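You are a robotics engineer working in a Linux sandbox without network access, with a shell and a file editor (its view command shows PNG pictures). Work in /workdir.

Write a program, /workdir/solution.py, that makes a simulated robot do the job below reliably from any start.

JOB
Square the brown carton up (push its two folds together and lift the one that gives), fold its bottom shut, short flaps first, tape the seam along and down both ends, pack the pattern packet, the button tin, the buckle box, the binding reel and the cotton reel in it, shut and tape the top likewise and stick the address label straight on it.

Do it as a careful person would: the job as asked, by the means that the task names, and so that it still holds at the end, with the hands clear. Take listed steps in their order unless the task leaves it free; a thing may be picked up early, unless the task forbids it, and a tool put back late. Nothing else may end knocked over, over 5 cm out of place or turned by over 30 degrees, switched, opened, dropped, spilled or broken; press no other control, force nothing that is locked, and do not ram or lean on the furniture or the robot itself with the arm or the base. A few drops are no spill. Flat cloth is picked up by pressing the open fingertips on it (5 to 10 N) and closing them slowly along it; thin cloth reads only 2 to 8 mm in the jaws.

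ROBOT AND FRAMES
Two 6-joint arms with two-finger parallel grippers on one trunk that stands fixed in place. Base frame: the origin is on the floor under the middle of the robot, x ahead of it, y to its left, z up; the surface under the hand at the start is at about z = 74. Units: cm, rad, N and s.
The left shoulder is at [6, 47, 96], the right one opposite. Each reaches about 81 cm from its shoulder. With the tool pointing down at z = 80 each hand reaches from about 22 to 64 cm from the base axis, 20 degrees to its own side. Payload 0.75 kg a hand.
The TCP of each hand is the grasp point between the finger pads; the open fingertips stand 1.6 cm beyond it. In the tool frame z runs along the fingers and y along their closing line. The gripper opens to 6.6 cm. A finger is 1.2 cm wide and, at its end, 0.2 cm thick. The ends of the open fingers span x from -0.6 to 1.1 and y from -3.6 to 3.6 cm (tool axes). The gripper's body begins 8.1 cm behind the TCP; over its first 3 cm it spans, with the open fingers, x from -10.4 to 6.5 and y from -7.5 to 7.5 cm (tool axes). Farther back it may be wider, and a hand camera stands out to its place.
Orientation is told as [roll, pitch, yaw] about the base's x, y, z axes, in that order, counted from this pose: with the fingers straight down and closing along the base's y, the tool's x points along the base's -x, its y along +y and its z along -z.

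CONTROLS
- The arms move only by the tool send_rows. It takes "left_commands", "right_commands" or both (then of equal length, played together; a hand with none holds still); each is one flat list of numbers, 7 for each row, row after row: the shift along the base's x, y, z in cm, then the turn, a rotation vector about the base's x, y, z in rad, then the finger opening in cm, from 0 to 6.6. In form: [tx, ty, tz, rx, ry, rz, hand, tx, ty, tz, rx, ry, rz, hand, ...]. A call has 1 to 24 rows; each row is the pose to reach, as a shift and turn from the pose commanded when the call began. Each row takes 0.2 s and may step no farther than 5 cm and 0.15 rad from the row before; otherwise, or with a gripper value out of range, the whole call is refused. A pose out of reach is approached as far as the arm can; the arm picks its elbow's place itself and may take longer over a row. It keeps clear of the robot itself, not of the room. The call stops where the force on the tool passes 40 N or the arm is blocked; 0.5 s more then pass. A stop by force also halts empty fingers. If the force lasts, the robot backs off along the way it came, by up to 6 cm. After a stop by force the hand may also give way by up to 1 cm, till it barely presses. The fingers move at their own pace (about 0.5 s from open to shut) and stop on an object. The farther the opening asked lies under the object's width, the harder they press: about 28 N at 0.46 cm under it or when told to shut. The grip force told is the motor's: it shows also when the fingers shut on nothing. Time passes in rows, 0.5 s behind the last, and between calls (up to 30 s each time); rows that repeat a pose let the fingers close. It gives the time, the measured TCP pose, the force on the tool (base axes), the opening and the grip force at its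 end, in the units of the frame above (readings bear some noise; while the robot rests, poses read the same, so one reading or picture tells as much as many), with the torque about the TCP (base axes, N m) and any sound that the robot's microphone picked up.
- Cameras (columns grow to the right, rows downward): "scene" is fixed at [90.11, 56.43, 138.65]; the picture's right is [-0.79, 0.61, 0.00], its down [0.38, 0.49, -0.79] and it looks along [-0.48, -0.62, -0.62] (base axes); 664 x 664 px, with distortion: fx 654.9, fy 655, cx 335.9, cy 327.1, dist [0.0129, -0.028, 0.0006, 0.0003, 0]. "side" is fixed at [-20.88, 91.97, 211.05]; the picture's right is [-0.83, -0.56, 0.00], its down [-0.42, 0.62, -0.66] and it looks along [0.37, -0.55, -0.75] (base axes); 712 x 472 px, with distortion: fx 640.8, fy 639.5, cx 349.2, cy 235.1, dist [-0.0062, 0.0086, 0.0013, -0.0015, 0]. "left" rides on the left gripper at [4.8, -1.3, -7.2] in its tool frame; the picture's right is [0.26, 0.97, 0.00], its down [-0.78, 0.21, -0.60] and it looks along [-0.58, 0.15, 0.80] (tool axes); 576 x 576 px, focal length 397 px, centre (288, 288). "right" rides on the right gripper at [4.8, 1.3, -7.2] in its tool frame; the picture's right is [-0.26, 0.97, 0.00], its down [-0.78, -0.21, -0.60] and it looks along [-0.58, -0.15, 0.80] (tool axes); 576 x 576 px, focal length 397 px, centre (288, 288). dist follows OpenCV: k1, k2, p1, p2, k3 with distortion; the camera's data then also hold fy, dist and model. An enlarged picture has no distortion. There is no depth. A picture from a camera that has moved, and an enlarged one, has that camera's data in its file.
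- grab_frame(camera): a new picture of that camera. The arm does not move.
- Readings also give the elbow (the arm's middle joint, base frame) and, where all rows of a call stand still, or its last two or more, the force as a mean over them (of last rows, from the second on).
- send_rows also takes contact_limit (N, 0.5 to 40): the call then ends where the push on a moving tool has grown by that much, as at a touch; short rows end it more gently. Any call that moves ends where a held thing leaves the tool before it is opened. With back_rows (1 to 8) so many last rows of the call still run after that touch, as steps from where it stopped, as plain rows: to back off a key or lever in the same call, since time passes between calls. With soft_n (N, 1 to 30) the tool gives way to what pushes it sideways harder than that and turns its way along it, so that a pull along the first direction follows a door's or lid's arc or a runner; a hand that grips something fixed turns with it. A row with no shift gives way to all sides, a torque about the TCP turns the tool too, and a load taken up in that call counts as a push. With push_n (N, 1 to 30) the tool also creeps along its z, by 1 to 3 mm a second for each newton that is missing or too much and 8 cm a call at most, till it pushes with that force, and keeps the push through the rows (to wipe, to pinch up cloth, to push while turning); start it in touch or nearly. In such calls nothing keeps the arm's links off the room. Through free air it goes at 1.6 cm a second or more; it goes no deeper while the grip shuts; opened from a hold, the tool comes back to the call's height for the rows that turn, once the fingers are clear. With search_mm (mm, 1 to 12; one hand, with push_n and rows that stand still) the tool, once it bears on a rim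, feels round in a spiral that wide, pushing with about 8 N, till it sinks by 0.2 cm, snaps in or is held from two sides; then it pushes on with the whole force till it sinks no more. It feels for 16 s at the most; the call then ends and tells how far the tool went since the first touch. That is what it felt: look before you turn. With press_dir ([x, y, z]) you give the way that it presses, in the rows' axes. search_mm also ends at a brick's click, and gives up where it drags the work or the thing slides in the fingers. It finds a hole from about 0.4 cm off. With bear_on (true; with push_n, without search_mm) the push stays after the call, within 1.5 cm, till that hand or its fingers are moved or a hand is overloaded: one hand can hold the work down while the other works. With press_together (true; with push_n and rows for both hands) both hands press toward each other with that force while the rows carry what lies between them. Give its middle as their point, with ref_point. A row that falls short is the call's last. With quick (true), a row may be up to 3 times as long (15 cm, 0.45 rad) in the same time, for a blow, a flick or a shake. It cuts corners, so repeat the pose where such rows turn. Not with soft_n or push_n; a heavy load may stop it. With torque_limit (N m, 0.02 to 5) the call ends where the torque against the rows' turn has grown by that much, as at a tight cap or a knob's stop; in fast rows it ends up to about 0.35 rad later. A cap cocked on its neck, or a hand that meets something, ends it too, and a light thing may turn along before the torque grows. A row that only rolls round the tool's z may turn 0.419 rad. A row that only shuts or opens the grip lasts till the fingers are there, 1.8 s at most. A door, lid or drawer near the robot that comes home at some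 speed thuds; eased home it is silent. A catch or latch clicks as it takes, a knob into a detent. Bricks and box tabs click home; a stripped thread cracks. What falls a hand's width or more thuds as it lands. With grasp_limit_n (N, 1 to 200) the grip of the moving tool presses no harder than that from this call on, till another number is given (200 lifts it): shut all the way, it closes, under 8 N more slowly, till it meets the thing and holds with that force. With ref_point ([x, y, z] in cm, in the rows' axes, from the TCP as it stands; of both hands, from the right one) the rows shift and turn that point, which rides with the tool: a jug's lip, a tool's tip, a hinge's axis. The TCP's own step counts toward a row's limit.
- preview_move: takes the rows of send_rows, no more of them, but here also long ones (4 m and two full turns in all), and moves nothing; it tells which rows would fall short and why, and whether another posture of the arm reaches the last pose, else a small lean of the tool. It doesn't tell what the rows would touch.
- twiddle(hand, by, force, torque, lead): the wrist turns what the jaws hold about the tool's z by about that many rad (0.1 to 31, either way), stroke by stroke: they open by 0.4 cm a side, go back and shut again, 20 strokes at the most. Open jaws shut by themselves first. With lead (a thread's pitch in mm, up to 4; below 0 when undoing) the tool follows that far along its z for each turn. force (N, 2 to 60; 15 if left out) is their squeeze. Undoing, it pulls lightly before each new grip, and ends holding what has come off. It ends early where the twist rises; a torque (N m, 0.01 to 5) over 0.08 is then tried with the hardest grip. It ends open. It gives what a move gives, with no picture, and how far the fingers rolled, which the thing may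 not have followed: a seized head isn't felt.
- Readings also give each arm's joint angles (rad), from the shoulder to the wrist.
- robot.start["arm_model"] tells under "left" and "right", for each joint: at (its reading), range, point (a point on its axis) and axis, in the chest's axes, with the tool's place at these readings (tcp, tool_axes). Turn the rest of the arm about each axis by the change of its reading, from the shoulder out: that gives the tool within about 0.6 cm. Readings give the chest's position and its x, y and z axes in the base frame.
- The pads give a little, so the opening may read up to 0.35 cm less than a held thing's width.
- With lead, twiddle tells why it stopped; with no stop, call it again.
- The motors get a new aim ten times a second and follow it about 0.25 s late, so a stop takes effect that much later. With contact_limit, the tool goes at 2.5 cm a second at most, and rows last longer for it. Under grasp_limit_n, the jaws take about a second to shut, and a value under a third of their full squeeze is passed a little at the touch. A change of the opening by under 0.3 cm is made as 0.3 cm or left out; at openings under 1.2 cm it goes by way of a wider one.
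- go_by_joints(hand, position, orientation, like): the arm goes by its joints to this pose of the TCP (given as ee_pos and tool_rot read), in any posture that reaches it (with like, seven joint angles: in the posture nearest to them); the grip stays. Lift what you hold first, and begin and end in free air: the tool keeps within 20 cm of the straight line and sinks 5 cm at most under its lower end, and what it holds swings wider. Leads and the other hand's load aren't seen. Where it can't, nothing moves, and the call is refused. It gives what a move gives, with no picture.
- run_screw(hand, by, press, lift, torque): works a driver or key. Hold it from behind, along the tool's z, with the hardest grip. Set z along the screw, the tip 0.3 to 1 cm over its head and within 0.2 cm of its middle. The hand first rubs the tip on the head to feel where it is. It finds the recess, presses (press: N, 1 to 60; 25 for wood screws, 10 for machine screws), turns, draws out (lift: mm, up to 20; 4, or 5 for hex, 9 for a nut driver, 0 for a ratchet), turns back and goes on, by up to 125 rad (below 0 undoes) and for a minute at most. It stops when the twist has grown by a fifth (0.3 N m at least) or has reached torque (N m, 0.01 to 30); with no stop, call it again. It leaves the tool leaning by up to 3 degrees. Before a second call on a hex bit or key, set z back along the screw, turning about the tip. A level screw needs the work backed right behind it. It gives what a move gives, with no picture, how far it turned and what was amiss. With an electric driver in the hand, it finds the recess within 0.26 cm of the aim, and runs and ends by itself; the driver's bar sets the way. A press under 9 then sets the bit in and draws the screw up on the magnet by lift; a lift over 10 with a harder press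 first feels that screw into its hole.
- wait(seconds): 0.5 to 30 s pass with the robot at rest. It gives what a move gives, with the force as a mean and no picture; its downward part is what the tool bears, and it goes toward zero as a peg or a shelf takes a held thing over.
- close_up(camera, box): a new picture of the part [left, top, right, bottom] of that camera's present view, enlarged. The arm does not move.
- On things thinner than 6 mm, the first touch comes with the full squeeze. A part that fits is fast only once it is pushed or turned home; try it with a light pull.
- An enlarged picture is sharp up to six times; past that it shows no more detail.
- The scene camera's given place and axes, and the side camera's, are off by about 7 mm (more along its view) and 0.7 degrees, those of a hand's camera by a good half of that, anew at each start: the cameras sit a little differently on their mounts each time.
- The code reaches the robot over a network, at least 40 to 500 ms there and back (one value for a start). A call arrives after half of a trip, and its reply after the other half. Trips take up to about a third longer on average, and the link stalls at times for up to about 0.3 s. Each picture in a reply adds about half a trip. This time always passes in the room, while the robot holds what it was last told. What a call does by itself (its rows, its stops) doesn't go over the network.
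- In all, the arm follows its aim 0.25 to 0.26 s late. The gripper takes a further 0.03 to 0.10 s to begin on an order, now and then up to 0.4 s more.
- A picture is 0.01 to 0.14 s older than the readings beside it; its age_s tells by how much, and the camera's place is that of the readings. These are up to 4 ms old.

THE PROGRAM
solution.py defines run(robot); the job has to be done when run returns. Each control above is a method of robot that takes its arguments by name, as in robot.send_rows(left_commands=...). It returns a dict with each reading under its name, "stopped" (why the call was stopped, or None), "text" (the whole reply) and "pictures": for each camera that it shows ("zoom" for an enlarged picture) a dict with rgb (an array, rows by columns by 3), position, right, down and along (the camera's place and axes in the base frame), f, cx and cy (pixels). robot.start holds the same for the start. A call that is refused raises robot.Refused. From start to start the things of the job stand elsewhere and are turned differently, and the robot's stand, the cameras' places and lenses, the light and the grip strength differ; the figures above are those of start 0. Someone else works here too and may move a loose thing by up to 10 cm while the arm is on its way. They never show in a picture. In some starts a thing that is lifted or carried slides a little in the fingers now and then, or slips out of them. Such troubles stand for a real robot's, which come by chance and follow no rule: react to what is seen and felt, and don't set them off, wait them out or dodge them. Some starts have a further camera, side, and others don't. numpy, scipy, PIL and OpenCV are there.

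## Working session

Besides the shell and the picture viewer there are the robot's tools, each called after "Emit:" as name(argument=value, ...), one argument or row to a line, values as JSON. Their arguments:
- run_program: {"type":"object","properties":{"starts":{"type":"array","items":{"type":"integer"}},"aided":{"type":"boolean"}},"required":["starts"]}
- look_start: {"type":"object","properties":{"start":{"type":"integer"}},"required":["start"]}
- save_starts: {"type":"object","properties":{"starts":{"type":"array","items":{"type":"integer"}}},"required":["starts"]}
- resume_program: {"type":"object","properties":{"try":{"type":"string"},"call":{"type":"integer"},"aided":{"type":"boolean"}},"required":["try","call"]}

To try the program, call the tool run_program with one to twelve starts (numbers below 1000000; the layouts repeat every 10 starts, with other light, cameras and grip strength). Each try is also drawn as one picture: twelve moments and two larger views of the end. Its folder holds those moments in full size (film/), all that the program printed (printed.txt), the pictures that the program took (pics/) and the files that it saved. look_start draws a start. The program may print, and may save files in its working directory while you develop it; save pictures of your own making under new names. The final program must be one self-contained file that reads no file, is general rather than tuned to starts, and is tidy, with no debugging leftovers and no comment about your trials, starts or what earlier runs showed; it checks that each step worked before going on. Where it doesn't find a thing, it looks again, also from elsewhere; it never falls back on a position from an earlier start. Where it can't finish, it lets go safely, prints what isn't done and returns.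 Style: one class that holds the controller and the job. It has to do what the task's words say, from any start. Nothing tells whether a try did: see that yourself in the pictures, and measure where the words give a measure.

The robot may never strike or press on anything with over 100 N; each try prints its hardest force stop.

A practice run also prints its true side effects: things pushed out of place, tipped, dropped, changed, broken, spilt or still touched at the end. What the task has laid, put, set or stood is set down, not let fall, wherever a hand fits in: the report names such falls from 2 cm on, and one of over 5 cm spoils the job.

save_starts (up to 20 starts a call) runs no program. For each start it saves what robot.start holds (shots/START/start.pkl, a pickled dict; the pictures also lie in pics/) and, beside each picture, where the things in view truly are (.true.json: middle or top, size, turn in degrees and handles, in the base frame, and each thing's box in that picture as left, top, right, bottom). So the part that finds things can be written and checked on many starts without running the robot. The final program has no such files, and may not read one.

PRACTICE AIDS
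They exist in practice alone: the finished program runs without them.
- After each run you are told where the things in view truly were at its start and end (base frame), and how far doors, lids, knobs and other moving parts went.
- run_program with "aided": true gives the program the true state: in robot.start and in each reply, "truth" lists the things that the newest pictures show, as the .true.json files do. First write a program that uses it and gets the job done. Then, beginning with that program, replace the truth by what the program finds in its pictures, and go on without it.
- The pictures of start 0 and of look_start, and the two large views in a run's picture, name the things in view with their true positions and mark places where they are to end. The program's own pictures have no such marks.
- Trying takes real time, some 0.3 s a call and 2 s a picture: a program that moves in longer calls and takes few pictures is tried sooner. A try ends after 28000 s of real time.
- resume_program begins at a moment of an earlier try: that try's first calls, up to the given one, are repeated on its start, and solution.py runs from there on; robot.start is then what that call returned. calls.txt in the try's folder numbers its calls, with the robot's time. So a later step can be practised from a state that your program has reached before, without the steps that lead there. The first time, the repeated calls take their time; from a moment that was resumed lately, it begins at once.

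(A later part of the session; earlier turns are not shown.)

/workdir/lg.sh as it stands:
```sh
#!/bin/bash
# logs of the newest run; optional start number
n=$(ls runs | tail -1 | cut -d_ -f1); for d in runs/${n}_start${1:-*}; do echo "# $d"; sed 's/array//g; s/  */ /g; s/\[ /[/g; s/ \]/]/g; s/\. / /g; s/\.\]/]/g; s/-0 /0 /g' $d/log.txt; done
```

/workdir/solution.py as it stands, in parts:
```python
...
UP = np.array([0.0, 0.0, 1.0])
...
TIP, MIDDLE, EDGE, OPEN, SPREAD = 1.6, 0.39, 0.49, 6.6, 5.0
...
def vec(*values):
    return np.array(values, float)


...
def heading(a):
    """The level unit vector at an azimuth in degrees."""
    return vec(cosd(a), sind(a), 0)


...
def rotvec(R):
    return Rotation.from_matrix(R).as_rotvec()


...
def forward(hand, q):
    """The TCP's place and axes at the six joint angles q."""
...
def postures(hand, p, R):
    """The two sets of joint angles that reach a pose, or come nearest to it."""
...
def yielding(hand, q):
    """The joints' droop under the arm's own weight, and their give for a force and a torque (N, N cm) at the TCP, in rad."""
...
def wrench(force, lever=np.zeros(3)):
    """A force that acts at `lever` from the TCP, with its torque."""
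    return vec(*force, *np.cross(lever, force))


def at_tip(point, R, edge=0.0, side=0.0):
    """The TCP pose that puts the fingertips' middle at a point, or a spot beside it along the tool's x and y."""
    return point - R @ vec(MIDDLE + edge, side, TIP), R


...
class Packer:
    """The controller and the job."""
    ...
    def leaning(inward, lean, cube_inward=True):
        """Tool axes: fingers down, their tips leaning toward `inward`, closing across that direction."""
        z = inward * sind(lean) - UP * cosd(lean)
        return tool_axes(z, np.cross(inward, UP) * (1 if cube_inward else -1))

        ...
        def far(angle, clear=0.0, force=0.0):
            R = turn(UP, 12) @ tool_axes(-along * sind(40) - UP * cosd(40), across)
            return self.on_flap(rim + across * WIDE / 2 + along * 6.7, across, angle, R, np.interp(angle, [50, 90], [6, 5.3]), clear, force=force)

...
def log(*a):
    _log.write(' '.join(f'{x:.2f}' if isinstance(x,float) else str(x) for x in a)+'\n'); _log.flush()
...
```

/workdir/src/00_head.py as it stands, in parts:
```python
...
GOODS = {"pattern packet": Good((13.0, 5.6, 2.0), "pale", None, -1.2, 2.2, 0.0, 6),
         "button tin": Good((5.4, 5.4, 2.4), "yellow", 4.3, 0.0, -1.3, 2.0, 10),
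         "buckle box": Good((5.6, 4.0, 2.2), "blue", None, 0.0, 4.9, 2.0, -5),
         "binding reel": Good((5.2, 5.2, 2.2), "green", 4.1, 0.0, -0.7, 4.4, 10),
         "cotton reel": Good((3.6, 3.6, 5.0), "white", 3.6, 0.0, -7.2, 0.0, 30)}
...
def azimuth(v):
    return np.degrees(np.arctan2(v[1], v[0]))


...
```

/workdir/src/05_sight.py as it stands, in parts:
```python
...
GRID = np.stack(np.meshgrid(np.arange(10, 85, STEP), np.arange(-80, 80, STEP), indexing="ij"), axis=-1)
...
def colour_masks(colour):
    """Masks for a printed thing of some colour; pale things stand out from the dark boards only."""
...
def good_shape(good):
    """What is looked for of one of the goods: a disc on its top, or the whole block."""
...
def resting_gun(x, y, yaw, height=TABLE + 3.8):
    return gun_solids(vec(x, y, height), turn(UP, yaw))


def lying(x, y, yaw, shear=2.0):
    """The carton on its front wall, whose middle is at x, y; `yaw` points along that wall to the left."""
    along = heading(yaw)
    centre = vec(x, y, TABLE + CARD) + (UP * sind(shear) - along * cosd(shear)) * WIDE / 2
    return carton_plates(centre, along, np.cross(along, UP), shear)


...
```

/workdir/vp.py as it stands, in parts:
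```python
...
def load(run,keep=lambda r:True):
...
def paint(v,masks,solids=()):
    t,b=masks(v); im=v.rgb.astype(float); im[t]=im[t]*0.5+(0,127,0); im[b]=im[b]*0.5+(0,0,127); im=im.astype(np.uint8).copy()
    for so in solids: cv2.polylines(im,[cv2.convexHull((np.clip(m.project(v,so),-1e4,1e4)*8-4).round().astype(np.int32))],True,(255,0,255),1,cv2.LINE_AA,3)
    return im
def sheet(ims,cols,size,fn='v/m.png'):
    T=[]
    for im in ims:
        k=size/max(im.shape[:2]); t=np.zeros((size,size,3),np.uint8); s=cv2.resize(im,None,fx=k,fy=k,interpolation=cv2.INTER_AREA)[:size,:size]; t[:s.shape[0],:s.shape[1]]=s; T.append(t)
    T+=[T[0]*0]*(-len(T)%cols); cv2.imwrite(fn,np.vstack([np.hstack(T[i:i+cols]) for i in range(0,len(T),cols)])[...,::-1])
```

```bash
cd /workdir; for s in 112 117 118 119; do ./lg.sh $s | tail -22 | cut -c1-220; done
```

```text
#291 buckle box gap 3.92 le[-0.2 0.1 -0.2]F[-1 -1 3] th=87 B[l90] C[39.1 -1 79.2] y88
#295 fit [39 -0.8 87.9 87.4 -15.7 0.8 -18.2 1] v2 0.03 L47 err[-0.1 0.2 0 0.3 0] th=87 B[f90 l90] T[f-17 b-18] C[39.1 -1 79.2] y88
#298 put gap 3.92 le[-0.2 0 -0]F[1 -1 2] th=87 B[f90 b90 l90 r90] T[f-17] C[39.1 -1 79.2] y88
#303 search binding reel [50 57 0] 1.00
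#305 fit [49.9 56.9 0 75.3] v1 0.00 L12 binding reel err[-0.6 -0.1 1.5] yaw -150.0
#309 binding reel gap 5.08 le[0 -0.1 -0.1]F[1 1 4] 
#313 fit [39 -0.8 87.8 87.6 -16 0.8 -17.8 1.2] v2 0.03 L45 err[-0.1 0.2 0 0.2 0.2] th=87 B[b90] T[f-17 b-18] C[39.1 -1 79.2] y88
#317 put gap 5.08 le[-0.3 -0.1 -0.1]F[0 -1 3] th=87 B[f90 b90 l90 r90] T[f-17 b-18] C[39 -1 79.2] y88
#322 search cotton reel [42.5 52.5 0] 1.00
#324 fit [42.5 53.3 0 75.6] v1 0.04 L5 cotton reel err[-0.2 0.9 3.2] yaw -150.0
#327 search cotton reel [42.5 52.5 0] 1.00
#329 fit [42.6 53.3 0 75.6] v1 0.04 L5 cotton reel err[-0.1 0.9 3.2] yaw -150.0
#332 search cotton reel [42.5 52.5 0] 1.00
#334 fit [42.6 53.5 0 75.7] v1 0.04 L5 cotton reel err[-0.1 1.1 3.3] yaw -150.0
#337 search cotton reel [42.5 52.5 0] 1.00
#339 fit [42.6 53.4 0 75.7] v1 0.05 L5 cotton reel err[-0.1 1 3.3] yaw -150.0
#342 search cotton reel [42.5 52.5 0] 1.00
#344 fit [42.5 53.4 0 75.6] v1 0.03 L5 cotton reel err[-0.2 1 3.2] yaw -150.0
#347 search cotton reel [42.5 52.5 0] 1.00
#349 fit [42.5 53.3 0 75.6] v1 0.04 L5 cotton reel err[-0.2 0.9 3.2] yaw -150.0
#352 search cotton reel [42.5 52.5 0] 1.00
TROUBLE pack the goods Trouble('the cotton reel cannot be made out from close by') ['pack:1416', 'put_in:1380', 'close_in:757']
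#300 buckle box gap 3.92 le[0 0.3 -0.1]F[-2 1 2] th=87 B[l90] T[f-19] C[39 -0.5 79.2] y88
#304 fit [39.1 -0.7 87.7 87.8 -19.7 0.5 -22.1 1.1] v2 0.03 L40 err[0 -0.2 0 0.1 0.4] th=87 B[b90 l90] T[f-19 b-20] C[39 -0.5 79.2] y88
#308 put gap 3.92 le[-0.1 -0.1 0.2]F[2 -4 6] th=87 B[f90 b90 l90 r90] T[f-19] C[39 -0.5 79.2] y88
#313 search binding reel [47 32.5 0] 0.99
#315 fit [46.9 32.5 0 75.2] v1 0.00 L12 binding reel err[-0.3 -0.1 1.4] yaw -11.0
#320 binding reel gap 5.08 le[0 0 -0.1]F[1 0 5] th=87 B[f90 b90 l90] T[f-19] C[39 -0.5 79.2] y88
#324 fit [39.1 -0.6 87.7 87.7 -19.4 0.4 -20.8 1] v2 0.03 L42 err[0 -0.2 0 0.1 0.3] th=87 B[b90] T[f-19 b-20] C[39 -0.5 79.2] y88
#328 put gap 5.08 le[0 -0.1 0.1]F[1 -1 4] th=87 B[f90 b90 l90 r90] T[f-19 b-20] C[39.2 -0.4 79.2] y88
#333 search cotton reel [56 31 0] 0.95
#335 fit [55.4 30.7 0 75] v1 0.06 L5 cotton reel err[-0.6 -0.2 2.6] yaw -11.0
#338 search cotton reel [56 30.5 0] 0.99
#340 fit [55.4 30.7 0 75.1] v1 0.05 L5 cotton reel err[-0.6 -0.2 2.7] yaw -11.0
#343 search cotton reel [56 30.5 0] 0.99
#345 fit [55.4 30.7 0 75.1] v1 0.05 L4 cotton reel err[-0.6 -0.2 2.7] yaw -11.0
#348 search cotton reel [56 30.5 0] 0.99
#350 fit [55.4 30.7 0 75.1] v1 0.04 L4 cotton reel err[-0.6 -0.2 2.7] yaw -11.0
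#353 search cotton reel [56 30.5 0] 0.99
#355 fit [55.4 30.7 0 75.1] v1 0.04 L4 cotton reel err[-0.6 -0.2 2.7] yaw -11.0
#358 search cotton reel [56 30.5 0] 1.00
#360 fit [55.4 30.7 0 75.1] v1 0.06 L5 cotton reel err[-0.6 -0.2 2.7] yaw -11.0
#363 search cotton reel [56 30.5 0] 0.99
TROUBLE pack the goods Trouble('the cotton reel cannot be made out from close by') ['pack:1416', 'put_in:1380', 'close_in:757']
#301 buckle box gap 3.94 le[0 0.1 -0.1]F[1 0 4] th=87 B[f90 b90 l90] T[f-16] C[39.9 -0.8 79.2] y88
#305 fit [40 -1 88.1 88.1 -17 -1.1 -19.5 0.7] v2 0.01 L62 err[0.1 -0.2 0 0.5 0.7] th=87 B[b90 l90] T[f-16 b-20] C[39.9 -0.8 79.2] y88
#309 put gap 3.94 le[-0.1 -0.2 0]F[2 -2 3] th=87 B[f90 b90 l90 r90] T[f-16] C[39.9 -0.8 79.2] y88
#314 search binding reel [40 48 0] 1.00
#316 fit [39.9 48.1 0 75.4] v1 0.00 L12 binding reel err[-0.1 -0.1 1.6] yaw -109.0
#321 binding reel gap 5.05 le[0 -0.1 -0.1]F[3 2 6] th=87 B[l90] C[39.9 -0.8 79.2] y88
#325 fit [40.1 -1 88 88 -16.1 -0.4 -20 1] v2 0.03 L60 err[0.1 -0.3 0 0.4 0.6] th=87 B[b90] T[f-16 b-20] C[39.9 -0.8 79.2] y88
#329 put gap 5.05 le[-0.1 -0.1 0.1]F[0 -2 3] th=87 B[f90 b90 l90 r90] T[f-16 b-20] C[40.1 -0.7 79.2] y88
#334 search cotton reel [37 39.5 0] 1.00
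#336 fit [37.6 39.8 0 75.2] v1 0.04 L4 cotton reel err[0.5 0.1 2.8] yaw -109.0
#339 search cotton reel [37 39.5 0] 1.00
#341 fit [37.5 39.8 0 75.1] v1 0.04 L4 cotton reel err[0.4 0.1 2.7] yaw -109.0
#344 search cotton reel [37 39.5 0] 1.00
#346 fit [37.6 39.9 0 75.2] v1 0.05 L4 cotton reel err[0.5 0.2 2.8] yaw -109.0
#349 search cotton reel [37 39.5 0] 1.00
#351 fit [37.5 39.9 0 75.2] v1 0.06 L4 cotton reel err[0.4 0.2 2.8] yaw -109.0
#354 search cotton reel [37 39.5 0] 1.00
#356 fit [37.5 39.9 0 75.2] v1 0.05 L4 cotton reel err[0.4 0.2 2.8] yaw -109.0
#359 search cotton reel [37 39.5 0] 1.00
#361 fit [37.6 40 0 75.1] v1 0.05 L4 cotton reel err[0.5 0.3 2.7] yaw -109.0
#364 search cotton reel [37 39.5 0] 1.00
TROUBLE pack the goods Trouble('the cotton reel cannot be made out from close by') ['pack:1416', 'put_in:1380', 'close_in:757']
== #462 stick the label on t714 real2013
#464 search address label [23.5 -39.5 0] 0.08
#466 search address label [47 -34.5 -30] 0.59
#472 fit [48.1 -33.8 -44.9 83.2] v3 0.10 L2 packing tool board err[4.5 14.6 8.8] yaw -91.0
#476 search address label [23 -40 0] 0.09
#478 search address label [47.5 -34.5 -30] 0.52
#484 fit [49.4 -35.2 -46 83.3] v3 0.14 L4 packing tool board err[5.8 13.2 8.9] yaw -91.0
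#488 search address label [23.5 -40 0] 0.07
#490 search address label [47.5 -34.5 -30] 0.53
#496 fit [48.9 -34.7 -45.6 83.2] v3 0.13 L3 packing tool board err[5.3 13.7 8.8] yaw -91.0
#500 search address label [23 -39 0] 0.12
#502 search address label [47.5 -34.5 -30] 0.53
#508 fit [48 -33.6 -43.9 83.3] v3 0.12 L2 packing tool board err[4.4 14.8 8.9] yaw -91.0
#512 search address label [23 -39 0] 0.12
#514 search address label [47.5 -34.5 -30] 0.55
#520 fit [49.6 -35.9 -46.5 83.1] v3 0.14 L4 packing tool board err[6 12.5 8.7] yaw -91.0
#524 search address label [23.5 -40 0] 0.06
#526 search address label [47.5 -34.5 -30] 0.54
#532 fit [49.4 -35.5 -46.2 83.1] v3 0.14 L4 packing tool board err[5.8 12.9 8.7] yaw -91.0
#536 search address label [23 -39 0] 0.12
#538 search address label [47.5 -34.5 -30] 0.53
TROUBLE stick the label on Trouble('the address label cannot be made out from close by') ['label:1463', 'take_label:1450', 'close_in:757']
```

```bash
cd /workdir; export PYTHONPATH=/workdir:$PYTHONPATH; cat > t45.py <<'E'
from vp import *
ims=[]
for run,ns in (('065_start112',(324,)),('065_start117',(335,)),('065_start118',(336,)),('065_start119',(472,))):
    for r in load(run,lambda r:r['n'] in ns):
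        for v in r['views']:
            sh=m.good_shape(m.GOODS['cotton reel']) if r['tag']!='label_shape' else m.label_shape
            ims.append(v.rgb); ims.append(paint(v,m.colour_masks('white'),sh(*r['x'])))
sheet(ims,4,400)
E
python3 t45.py
```

```text
(no output)
```

View /workdir/v/m.png

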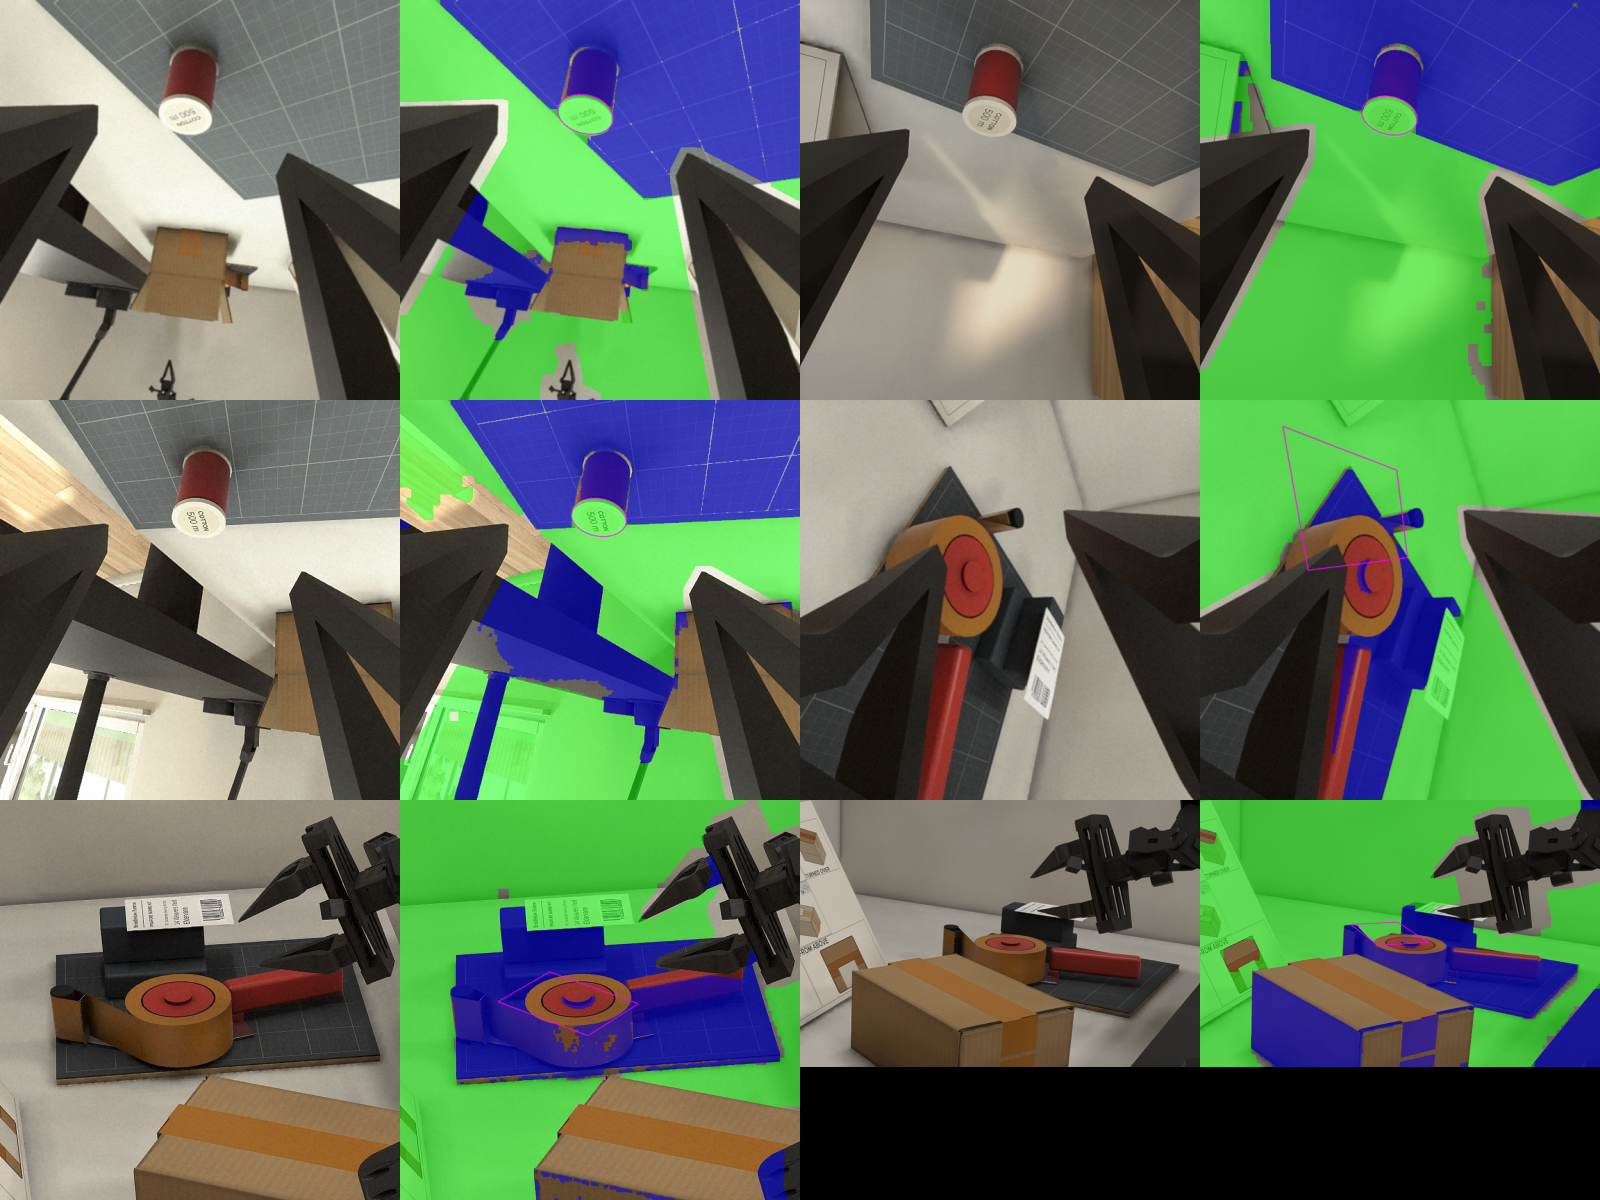

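```bash
cd /workdir; for s in 110 111 112 113 114 115 116 117 118 119; do ./lg.sh $s | awk '/== .*fold the bottom/{exit} /^# |gaps|lifted|!!|MOVED|TROUBLE|over |free |calibrated/{print}' | cut -c1-170; done
```

```text
# runs/065_start110
#40 calibrated [40.2 -2.9 83.2] 0.016 [1.3 -0.2 0.1 -1.7 -1.2 -2.1] [1.2 -0.1 0.1 -3.2 1 4] [0.1 1.1]
#44 gaps [4 3] by 0.5 gun [46.5 -39.5 5]
#54 lifted 0.50 0.80 36.84 35.85
#57 over le[0.6 0.7 0]F[-11 21 3] re[0.5 -1 0.3]F[-8 -15 8] th=135 C[40.1 -9.8 91] y81
#61 free le[-0.1 -0.1 -0.1]F[7 -4 -5] re[-0.1 -0.3 0.1]F[5 3 -1] th=69 C[40.9 -4.8 81.4] y84
# runs/065_start111
#39 calibrated [44.1 0.1 81] 0.030 [0.4 0 0.1 -1.8 1.5 2.5] [1 0 0.1 -1.2 -0.2 0.3] [0.3 1.9]
#43 gaps [7.4 3.8] by 0.2 gun [48.5 -37.5 10]
#53 lifted 0.48 0.82 36.88 35.85
#56 over le[0.8 1.3 -0.4]F[-11 17 3] re[0.6 -0.5 0.6]F[-8 -13 8] th=135 C[45 -2.7 90.9] y79
#60 free le[0.1 0.3 -0.2]F[7 -2 -5] re[-0.2 0 -0.1]F[6 5 -2] th=70 C[45.5 2.2 81.5] y80
# runs/065_start112
#40 calibrated [33.6 10.4 101.5] 0.016 [-0.2 -0.5 0.6 0.5 0.2 1.6] [0.4 -0.7 0.5 1.1 -1.5 5.4] [0.3 0.3]
#44 gaps [11.8 0.5] by 3.5 gun [40.5 -26 5]
#50 gaps [11.8 4] by 0.0 gun [40.5 -26 5]
#59 lifted 0.40 0.77 36.79 35.58
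#62 over le[0.3 0.7 -0.1]F[-9 16 6] re[0.5 -0.7 0.2]F[-7 -16 6] th=135 C[36.4 1.3 91] y99
 MOVED #65 brown carton [35.1 8.7 75.7] [35.3 8.5 74.2] near20
#66 free le[0 -0.1 -0.1]F[6 -2 -5] re[0 0 -0.1]F[8 4 -2] th=68 C[35.6 5.7 81.4] y98
 MOVED #72 brown carton [35.3 8.5 74.2] [32.3 8.1 76.4] near19
# runs/065_start113
#40 calibrated [43 3 89.5] 0.019 [0.4 -0.2 0 1.2 -1.5 2.2] [1 -0.5 1.1 -3.9 -0.7 -0.6] [0.1 0.1]
#46 gaps [11.8 -2.2] by 6.2 gun [44 -32.5 10]
#52 gaps [9.6 4] by 0.0 gun [44 -32.5 10]
#61 lifted 0.37 0.82 36.95 36.03
#64 over le[0.6 1.2 -0.2]F[-9 16 4] re[0.5 -0.5 0.4]F[-9 -15 5] th=135 C[44.7 2 91] y86
#68 free le[-0.1 0 -0]F[7 -1 -5] re[0.2 -0.2 -0.1]F[6 4 -1] th=70 C[44.6 7 81.5] y85
 MOVED #74 brown carton [44.8 9.5 74.2] [42 9.8 76.4] near19
# runs/065_start114
#39 calibrated [42.6 3.2 110.9] 0.017 [0 -0.6 0.6 2.2 -1.2 -5.7] [-0.6 -0.3 0.1 0.6 1.9 0.6] [0.1 0.1]
#43 gaps [11.8 -0.1] by 4.1 gun [45.5 -34 5]
#49 gaps [11.8 4.2] by 0.0 gun [45.5 -34 5]
 !! #58 square_up:900 stopped in row 8 (right hand): the arm was blocked (hand on something outside); the comman
#58 lifted 0.38 0.71 36.83 36.73
 !! #63 square_up:900 stopped in row 9 (right hand): the arm was blocked (hand on something outside); the comman
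#63 lifted 0.49 1.00 36.86 36.69
 !! #68 square_up:900 stopped in row 8 (right hand): the arm was blocked (hand on something outside); the comman
#68 lifted 0.36 0.72 36.82 36.57
#79 gaps [10.6 6.9] by 0.0 gun [45.5 -34 5]
 !! #88 square_up:900 stopped in row 8 (right hand): the arm was blocked (hand on something outside); the comman
#88 lifted 0.45 0.82 36.70 36.54
 !! #93 square_up:900 stopped in row 8 (right hand): the arm was blocked (hand on something outside); the comman
#93 lifted 0.36 0.98 36.87 36.71
 !! #98 square_up:900 stopped in row 8 (right hand): the arm was blocked (hand on something outside); the comman
#98 lifted 0.38 0.62 36.78 36.59
#109 gaps [8 9.5] by -0.0 gun [45.5 -34 5]
 !! #118 square_up:900 stopped in row 8 (right hand): the arm was blocked (hand on something outside); the comman
#118 lifted 0.41 0.86 36.77 36.59
 !! #123 square_up:900 stopped in row 8 (right hand): the arm was blocked (hand on something outside); the comman
#123 lifted 0.47 0.80 36.93 36.65
#128 lifted 0.41 1.08 37.20 27.53
#131 over le[-0.4 -0.1 -0.2]F[-5 5 1] re[-1.1 1.1 -0.3]F[-10 -8 0] th=2 C[42.8 6.8 74.8] y109
#135 free le[-0.2 0 -0.2]F[4 -2 -5] re[-0.1 0 -0.7]F[12 6 -1] th=2 C[42.8 6.8 74.8] y109
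#144 gaps [6.4 11] by -0.0 gun [45.5 -34 5]
 !! #154 square_up:900 stopped in row 8 (right hand): the arm was blocked (hand on something outside); the comman
#154 lifted 0.38 1.06 36.86 36.57
#159 lifted 0.46 1.00 36.99 28.86
#162 over le[-0.2 -0.3 -0]F[-6 4 0] re[-0.8 1 -0.1]F[-10 -8 1] th=2 C[41.4 6.8 74.8] y106
#166 free le[-0.2 0 -0.2]F[5 -3 -6] re[-0.1 0.1 -0.5]F[12 6 -1] th=2 C[41.4 6.8 74.8] y106
TROUBLE square the carton up Trouble('the carton does not stay open') ['square:929']
# runs/065_start115
#41 calibrated [37.1 15.3 89] 0.016 [1.9 -0.4 0.3 -3.4 -1 2.5] [-0.7 -0.7 0.4 2 1 1.5] [0.1 2.5]
#45 gaps [6.6 8.2] by -0.0 gun [48 -26.5 10]
#54 lifted 0.44 0.72 36.77 35.76
#57 over le[0.7 1 -0.1]F[-7 18 5] re[0.5 -0.6 0.3]F[-6 -17 8] th=135 C[38.1 1.4 91] y90
#61 free le[0 -0.1 -0.1]F[5 -2 -5] re[0 -0.1 -0.1]F[6 4 -2] th=69 C[37.6 6.1 81.4] y88
# runs/065_start116
#38 calibrated [44.7 10.8 93.1] 0.008 [1.3 0 0.2 -3.8 1.5 -1.3] [1.8 0.1 -0.1 -2.1 -1.3 3.2] [0.1 0.1]
#42 gaps [2 0.8] by 0.6 gun [50 -27.5 15]
#48 gaps [1.6 1.1] by 0.3 gun [50 -27.5 15]
#58 lifted 0.46 0.93 36.22 27.61
#61 over le[-0.4 -0.5 -0.2]F[-8 6 -1] re[-0.4 0.8 0.3]F[-9 -6 1] th=2 C[46 5.3 74.8] y92
#65 free le[0.2 -0.2 -0.1]F[6 -2 -5] re[0.1 -0.1 -0.2]F[8 4 0] th=2 C[46 5.3 74.8] y92
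#72 gaps [1 3.2] by -1.1 gun [50 -27.5 15]
#78 gaps [1 2.2] by -0.6 gun [50 -27.5 15]
 MOVED #88 pattern packet [59.4 35.5 75.9] [59.3 38.2 75.9] near21
 MOVED #88 button tin [50 39.6 76.1] [50 42.5 76.1] near21
 MOVED #88 buckle box [50.3 30.7 76] [50.1 33.6 76] near13
 MOVED #88 binding reel [41.4 39.4 76] [41.4 42.4 76] near21
 MOVED #88 cotton reel [41.7 31.3 77.4] [41.6 34.3 77.4] near13
#88 lifted 0.36 0.97 36.57 30.01
#91 over le[-0.5 -0.4 -0.4]F[-8 6 0] re[-0.5 0.8 0.5]F[-8 -6 1] th=2 C[45.7 8.2 74.8] y92
 MOVED #93 goods board [48.6 35.2 74.4] [48.5 38.1 74.4] near18
#95 free le[0 -0.1 -0.3]F[7 -2 -5] re[0 -0.1 0.3]F[9 5 -2] th=2 C[45.7 8.2 74.8] y92
#102 gaps [1 6.2] by -2.6 gun [50 -27.5 15]
#108 gaps [1 3.6] by -1.3 gun [50 -27.5 15]
#114 gaps [1 2.4] by -0.7 gun [50 -27.5 15]
#120 gaps [1 1.9] by -0.4 gun [50 -27.5 15]
#130 lifted 0.42 0.90 36.72 35.78
#133 over le[0.4 0.8 -0.1]F[-10 14 3] re[0.6 -0.9 0.3]F[-8 -14 4] th=135 C[47.3 0.4 90.9] y96
#137 free le[0.1 -0.2 -0.2]F[6 -2 -4] re[0.1 -0.7 -0.2]F[9 4 -2] th=69 C[46.7 5 81.5] y94
# runs/065_start117
#39 calibrated [38.9 0 81.1] 0.016 [-0.9 -0.3 0.4 3.1 -0.4 -0.5] [-0.4 -0.7 0.6 1 0.7 -1.4] [0.1 2.1]
#43 gaps [11.8 1.4] by 2.6 gun [44 -35.5 10]
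#49 gaps [10 4] by 0.0 gun [44 -35.5 10]
#59 lifted 0.44 0.76 36.95 35.85
#62 over le[0.7 1.3 -0.3]F[-8 15 2] re[0.6 -0.4 0.4]F[-3 -10 2] th=135 C[40.2 0.5 90.8] y80
#66 free le[0.1 0.2 -0.2]F[8 -2 -5] re[-0.1 0.1 -0.3]F[5 4 -2] th=68 C[41.1 5.1 81.4] y81
 MOVED #72 brown carton [41.3 7.8 74.2] [38.6 8.6 76.3] near20
# runs/065_start118
#42 calibrated [38.6 11.4 96.9] 0.011 [-0.3 -0.3 0.2 1.7 -0.3 3.2] [-0.5 -0.4 0.1 0.6 1.3 -0.2] [0.1 0.2]
#46 gaps [6.4 1.1] by 2.6 gun [44 -26.5 10]
#52 gaps [3.6 3.8] by -0.1 gun [44 -26.5 10]
#61 lifted 0.35 0.71 37.01 36.05
#64 over le[0.5 0.9 -0.1]F[-9 15 4] re[0.5 -0.6 0.4]F[-6 -15 6] th=135 C[41 1.6 91] y96
 MOVED #67 brown carton [40.1 8.7 75.5] [40.2 8.5 74.2] near20
#68 free le[0.1 0.1 -0.1]F[5 -2 -5] re[0.1 -0.2 -0.1]F[8 4 -2] th=68 C[40.3 5.7 81.3] y94
 MOVED #74 brown carton [40.2 8.5 74.2] [37.4 8.4 76.5] near19
# runs/065_start119
#39 calibrated [39.5 -5.6 72.9] 0.002 [-0.9 -0.3 0.3 2.4 0.8 4.1] [-0.7 -0.6 0.4 1.9 1 3.6] [0.1 0.1]
#43 gaps [11.2 3.4] by 0.6 gun [44.5 -46 45]
 !! #49 square_up:892 stopped in row 4 (right hand): the force on the tool passed its limit at 45 N (the reading
#53 lifted 0.43 0.74 36.90 35.74
#56 over le[0.8 1.2 -0.4]F[-10 19 1] re[0.4 -0.4 0.5]F[-9 -14 7] th=135 C[39.4 -7.9 90.9] y72
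#60 free le[0 -0.1 -0.1]F[9 -5 -5] re[-0.1 -0.1 0.2]F[5 4 -1] th=67 C[40.6 -4 81.4] y72
 MOVED #68 brown carton [41.4 -1.3 74.2] [39 -0.3 76.3] near20
```

```bash
cd /workdir; ls runs/065_start114 | head -30; sed -n 50,70p runs/065_start114/calls.txt | cut -c1-420; cat runs/065_start114/printed.txt | head -30; ls runs/065_start114/pics | head -80 | tr '\n' ' '
```

```text
calls.txt
film
film.png
fit_0043.jpg
fit_0049.jpg
fit_0052.jpg
fit_0075.jpg
fit_0079.jpg
fit_0082.jpg
fit_0105.jpg
fit_0109.jpg
fit_0112.jpg
fit_0140.jpg
fit_0144.jpg
fit_0147.jpg
fit_0171.jpg
log.txt
pics
printed.txt
solution.py
state_0000.pkl
state_0039.pkl
views.pkl
50 92.7 s send_rows
51 92.8 s close_up
52 93.0 s close_up
53 94.3 s send_rows
54 95.7 s send_rows
55 96.5 s send_rows
56 97.3 s send_rows
57 99.2 s send_rows
58 101.3 s send_rows
59 103.3 s send_rows
60 104.2 s send_rows
61 105.0 s send_rows
62 106.4 s send_rows
63 108.8 s send_rows
64 110.8 s send_rows
65 111.6 s send_rows
66 112.4 s send_rows
67 113.8 s send_rows
68 116.0 s send_rows
69 118.0 s send_rows
70 119.2 s send_rows
000_left.json 000_left.png 000_right.json 000_right.png 000_scene.json 000_scene.png 000_side.json 000_side.png 002_zoom.json 002_zoom.png 003_zoom.json 003_zoom.png 004_zoom.json 004_zoom.png 005_zoom.json 005_zoom.png 009_left.json 009_left.png 012_left.json 012_left.png 014_left.json 014_left.png 017_left.json 017_left.png 019_left.json 019_left.png 022_left.json 022_left.png 024_left.json 024_left.png 030_right.json 030_right.png 032_right.json 032_right.png 035_right.json 035_right.png 038_right.json 038_right.png 041_right.json 041_right.png 043_right.json 043_right.png 046_right.json 046_right.png 048_zoom.json 048_zoom.png 050_zoom.json 050_zoom.png 051_zoom.json 051_zoom.png 052_zoom.json 052_zoom.png 053_zoom.json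 053_zoom.png 054_zoom.json 054_zoom.png 060_zoom.json 060_zoom.png 061_zoom.json 061_zoom.png 064_zoom.json 064_zoom.png 065_zoom.json 065_zoom.png 092_zoom.json 092_zoom.png 093_zoom.json 093_zoom.png 094_zoom.json 094_zoom.png 095_zoom.json 095_zoom.png 096_zoom.json 096_zoom.png 097_zoom.json 097_zoom.png 100_zoom.json 100_zoom.png 101_zoom.json 101_zoom.png 
```

```bash
cd /workdir; export PYTHONPATH=/workdir:$PYTHONPATH; cat > t46.py <<'E'
from solution import *
import re,glob
for s in range(110,120):
    L=open(f'runs/065_start{s}/log.txt').read().splitlines()
    last=None
    for l in L:
        if ' fit ' in l: last=[float(x) for x in re.findall(r'-?\d+\.?\d*',l.split('fit')[1].split(']')[0])]
        if 'lifted' in l: break
    x,y,yaw=last[:3]; left=heading(yaw); fold=vec(x,y,74)+left*11; far=fold-left*37
    o=f'{s} {vec(x,y,yaw)} far{far[:2]}'
    for h,pt,R,F in (('left',fold,Packer.leaning(-left,22),-left*21),('right',far+UP*4,Packer.leaning(left,24),left*21)):
        p,R=at_tip(pt,R,EDGE); q=postures(h,p,R)[0]; d,g=yielding(h,q); lead=g@wrench(F); p2,R2=forward(h,q+lead)
        o+=f' | {h} lead {np.linalg.norm(p2-p):.1f} rot {np.degrees(np.linalg.norm(rotvec(R2@R.T))):.1f} dq{np.degrees(lead)} q34 {q[3]:.2f} {q[4]:.2f}'
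    print(o)
E
python3 t46.py; grep -h "blocked" -r runs/065_start114/*.txt | head -2 | cut -c1-600; grep -l blocked runs/*/log.txt
```

```text
110 [40.2 -2.9 83.1] far[ 37.1 -28.7] | left lead 6.3 rot 5.5 dq[ 6.3 -0.9 -1.1  2.2 -0.4  0. ] q34 0.51 0.70 | right lead 3.2 rot 3.8 dq[ 4.5 -0.5 -0.9  1.7  0.6  0. ] q34 0.81 0.54
111 [44.1  0.1 80.9] far[ 40.  -25.6] | left lead 7.2 rot 6.1 dq[ 7.1 -0.7 -0.8  2.4 -0.2  0. ] q34 0.50 0.80 | right lead 3.7 rot 4.0 dq[ 4.8 -0.7 -1.1  1.7  0.3  0. ] q34 0.75 0.55
112 [ 33.3  14.  100.1] far[ 37.9 -11.6] | left lead 2.8 rot 3.8 dq[ 3.3 -1.1 -1.5  0.9  1.   0. ] q34 1.21 0.31 | right lead 5.4 rot 5.0 dq[ 5.9 -0.6 -1.   2.1 -0.1  0. ] q34 0.60 0.69
113 [44.4  9.6 84.7] far[ 42.  -16.3] | left lead 5.9 rot 5.4 dq[ 6.6 -0.5 -0.7  2.2  0.3  0. ] q34 0.58 0.71 | right lead 4.7 rot 4.6 dq[ 5.2 -0.8 -1.2  1.9 -0.3  0. ] q34 0.62 0.60
114 [ 41.5   7.3 109.7] far[ 50.3 -17.2] | left lead 3.5 rot 4.3 dq[ 3.2 -1.4 -1.9  1.  -0.6  0. ] q34 0.76 0.31 | right lead 8.4 rot 7.4 dq[ 8.2 -0.1 -0.1  2.9  0.4  0. ] q34 0.48 1.07
115 [37.  15.3 89.1] far[ 36.6 -10.7] | left lead 3.6 rot 4.2 dq[ 5.  -0.6 -0.8  1.6  0.8  0. ] q34 0.81 0.51 | right lead 4.4 rot 4.4 dq[ 4.8 -0.9 -1.4  1.7 -0.5  0. ] q34 0.61 0.55
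116 [45.1 11.2 92.1] far[ 46.1 -14.8] | left lead 5.2 rot 5.0 dq[ 6.  -0.7 -0.9  2.   0.2  0. ] q34 0.63 0.62 | right lead 6.3 rot 5.6 dq[ 6.5 -0.6 -0.9  2.3 -0.2  0. ] q34 0.55 0.77
117 [39.6  2.7 81. ] far[ 35.5 -23. ] | left lead 5.8 rot 5.3 dq[ 6.4 -0.7 -0.9  2.1  0.   0. ] q34 0.58 0.67 | right lead 3.1 rot 3.7 dq[ 4.  -0.8 -1.3  1.5  0.2  0. ] q34 0.84 0.46
118 [38.8 14.2 95.7] far[ 41.4 -11.7] | left lead 3.5 rot 4.1 dq[ 4.7 -0.8 -1.1  1.4  0.6  0. ] q34 0.85 0.45 | right lead 5.8 rot 5.2 dq[ 6.1 -0.7 -1.   2.2 -0.2  0. ] q34 0.57 0.71
119 [39.5 -5.6 72.8] far[ 31.8 -30.4] | left lead 7.9 rot 6.6 dq[ 7.5 -0.7 -0.7  2.6 -0.3  0. ] q34 0.47 0.87 | right lead 2.3 rot 3.2 dq[ 3.1 -0.8 -1.4  1.2  0.8  0. ] q34 1.07 0.39
  !! #58 square_up:900 stopped in row 8 (right hand): the arm was blocked (hand on something outside); the comman
  !! #63 square_up:900 stopped in row 9 (right hand): the arm was blocked (hand on something outside); the comman
runs/005_start0/log.txt
runs/020_start13/log.txt
runs/034_start15/log.txt
runs/044_start15/log.txt
runs/047_start15/log.txt
runs/061_start100/log.txt
runs/061_start101/log.txt
runs/061_start102/log.txt
runs/062_start101/log.txt
runs/065_start114/log.txt
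```

```bash
cd /workdir; export PYTHONPATH=/workdir:$PYTHONPATH; cat > t47.py <<'E'
from vp import *
import re
ims=[]
for s in range(110,120):
    st=pickle.load(open(sorted(glob.glob(f'runs/065_start{s}/state_*.pkl'))[1],'rb'))
    im=np.repeat(st['free'][...,None],3,2).astype(np.uint8)*200; im=cv2.resize(im,None,fx=2,fy=2,interpolation=0)
    P=lambda so:cv2.convexHull(((so[:,1::-1]-m.GRID[0,0,::-1])*4).round().astype(np.int32))
    for so in m.lying(*st['rim'][:2],m.azimuth(st['along'])): cv2.polylines(im,[P(so)],True,(255,120,0))
    g=[float(x) for x in re.findall(r'-?\d+\.?\d*',[l for l in open(f'runs/065_start{s}/log.txt') if 'gaps' in l][0].split('gun')[1])]
    for so in m.resting_gun(*g): cv2.polylines(im,[P(so)],True,(255,0,0))
    im=im[::-1,::-1][:,60:-60].copy(); cv2.putText(im,str(s),(5,20),0,0.7,(0,255,0),2); ims.append(im)
ims+=[ims[0]*0]*2
cv2.imwrite('v/m.png',np.vstack([np.hstack(ims[i:i+3]) for i in range(0,12,3)])[...,::-1])
E
python3 t47.py
```

```text
(no output)
```

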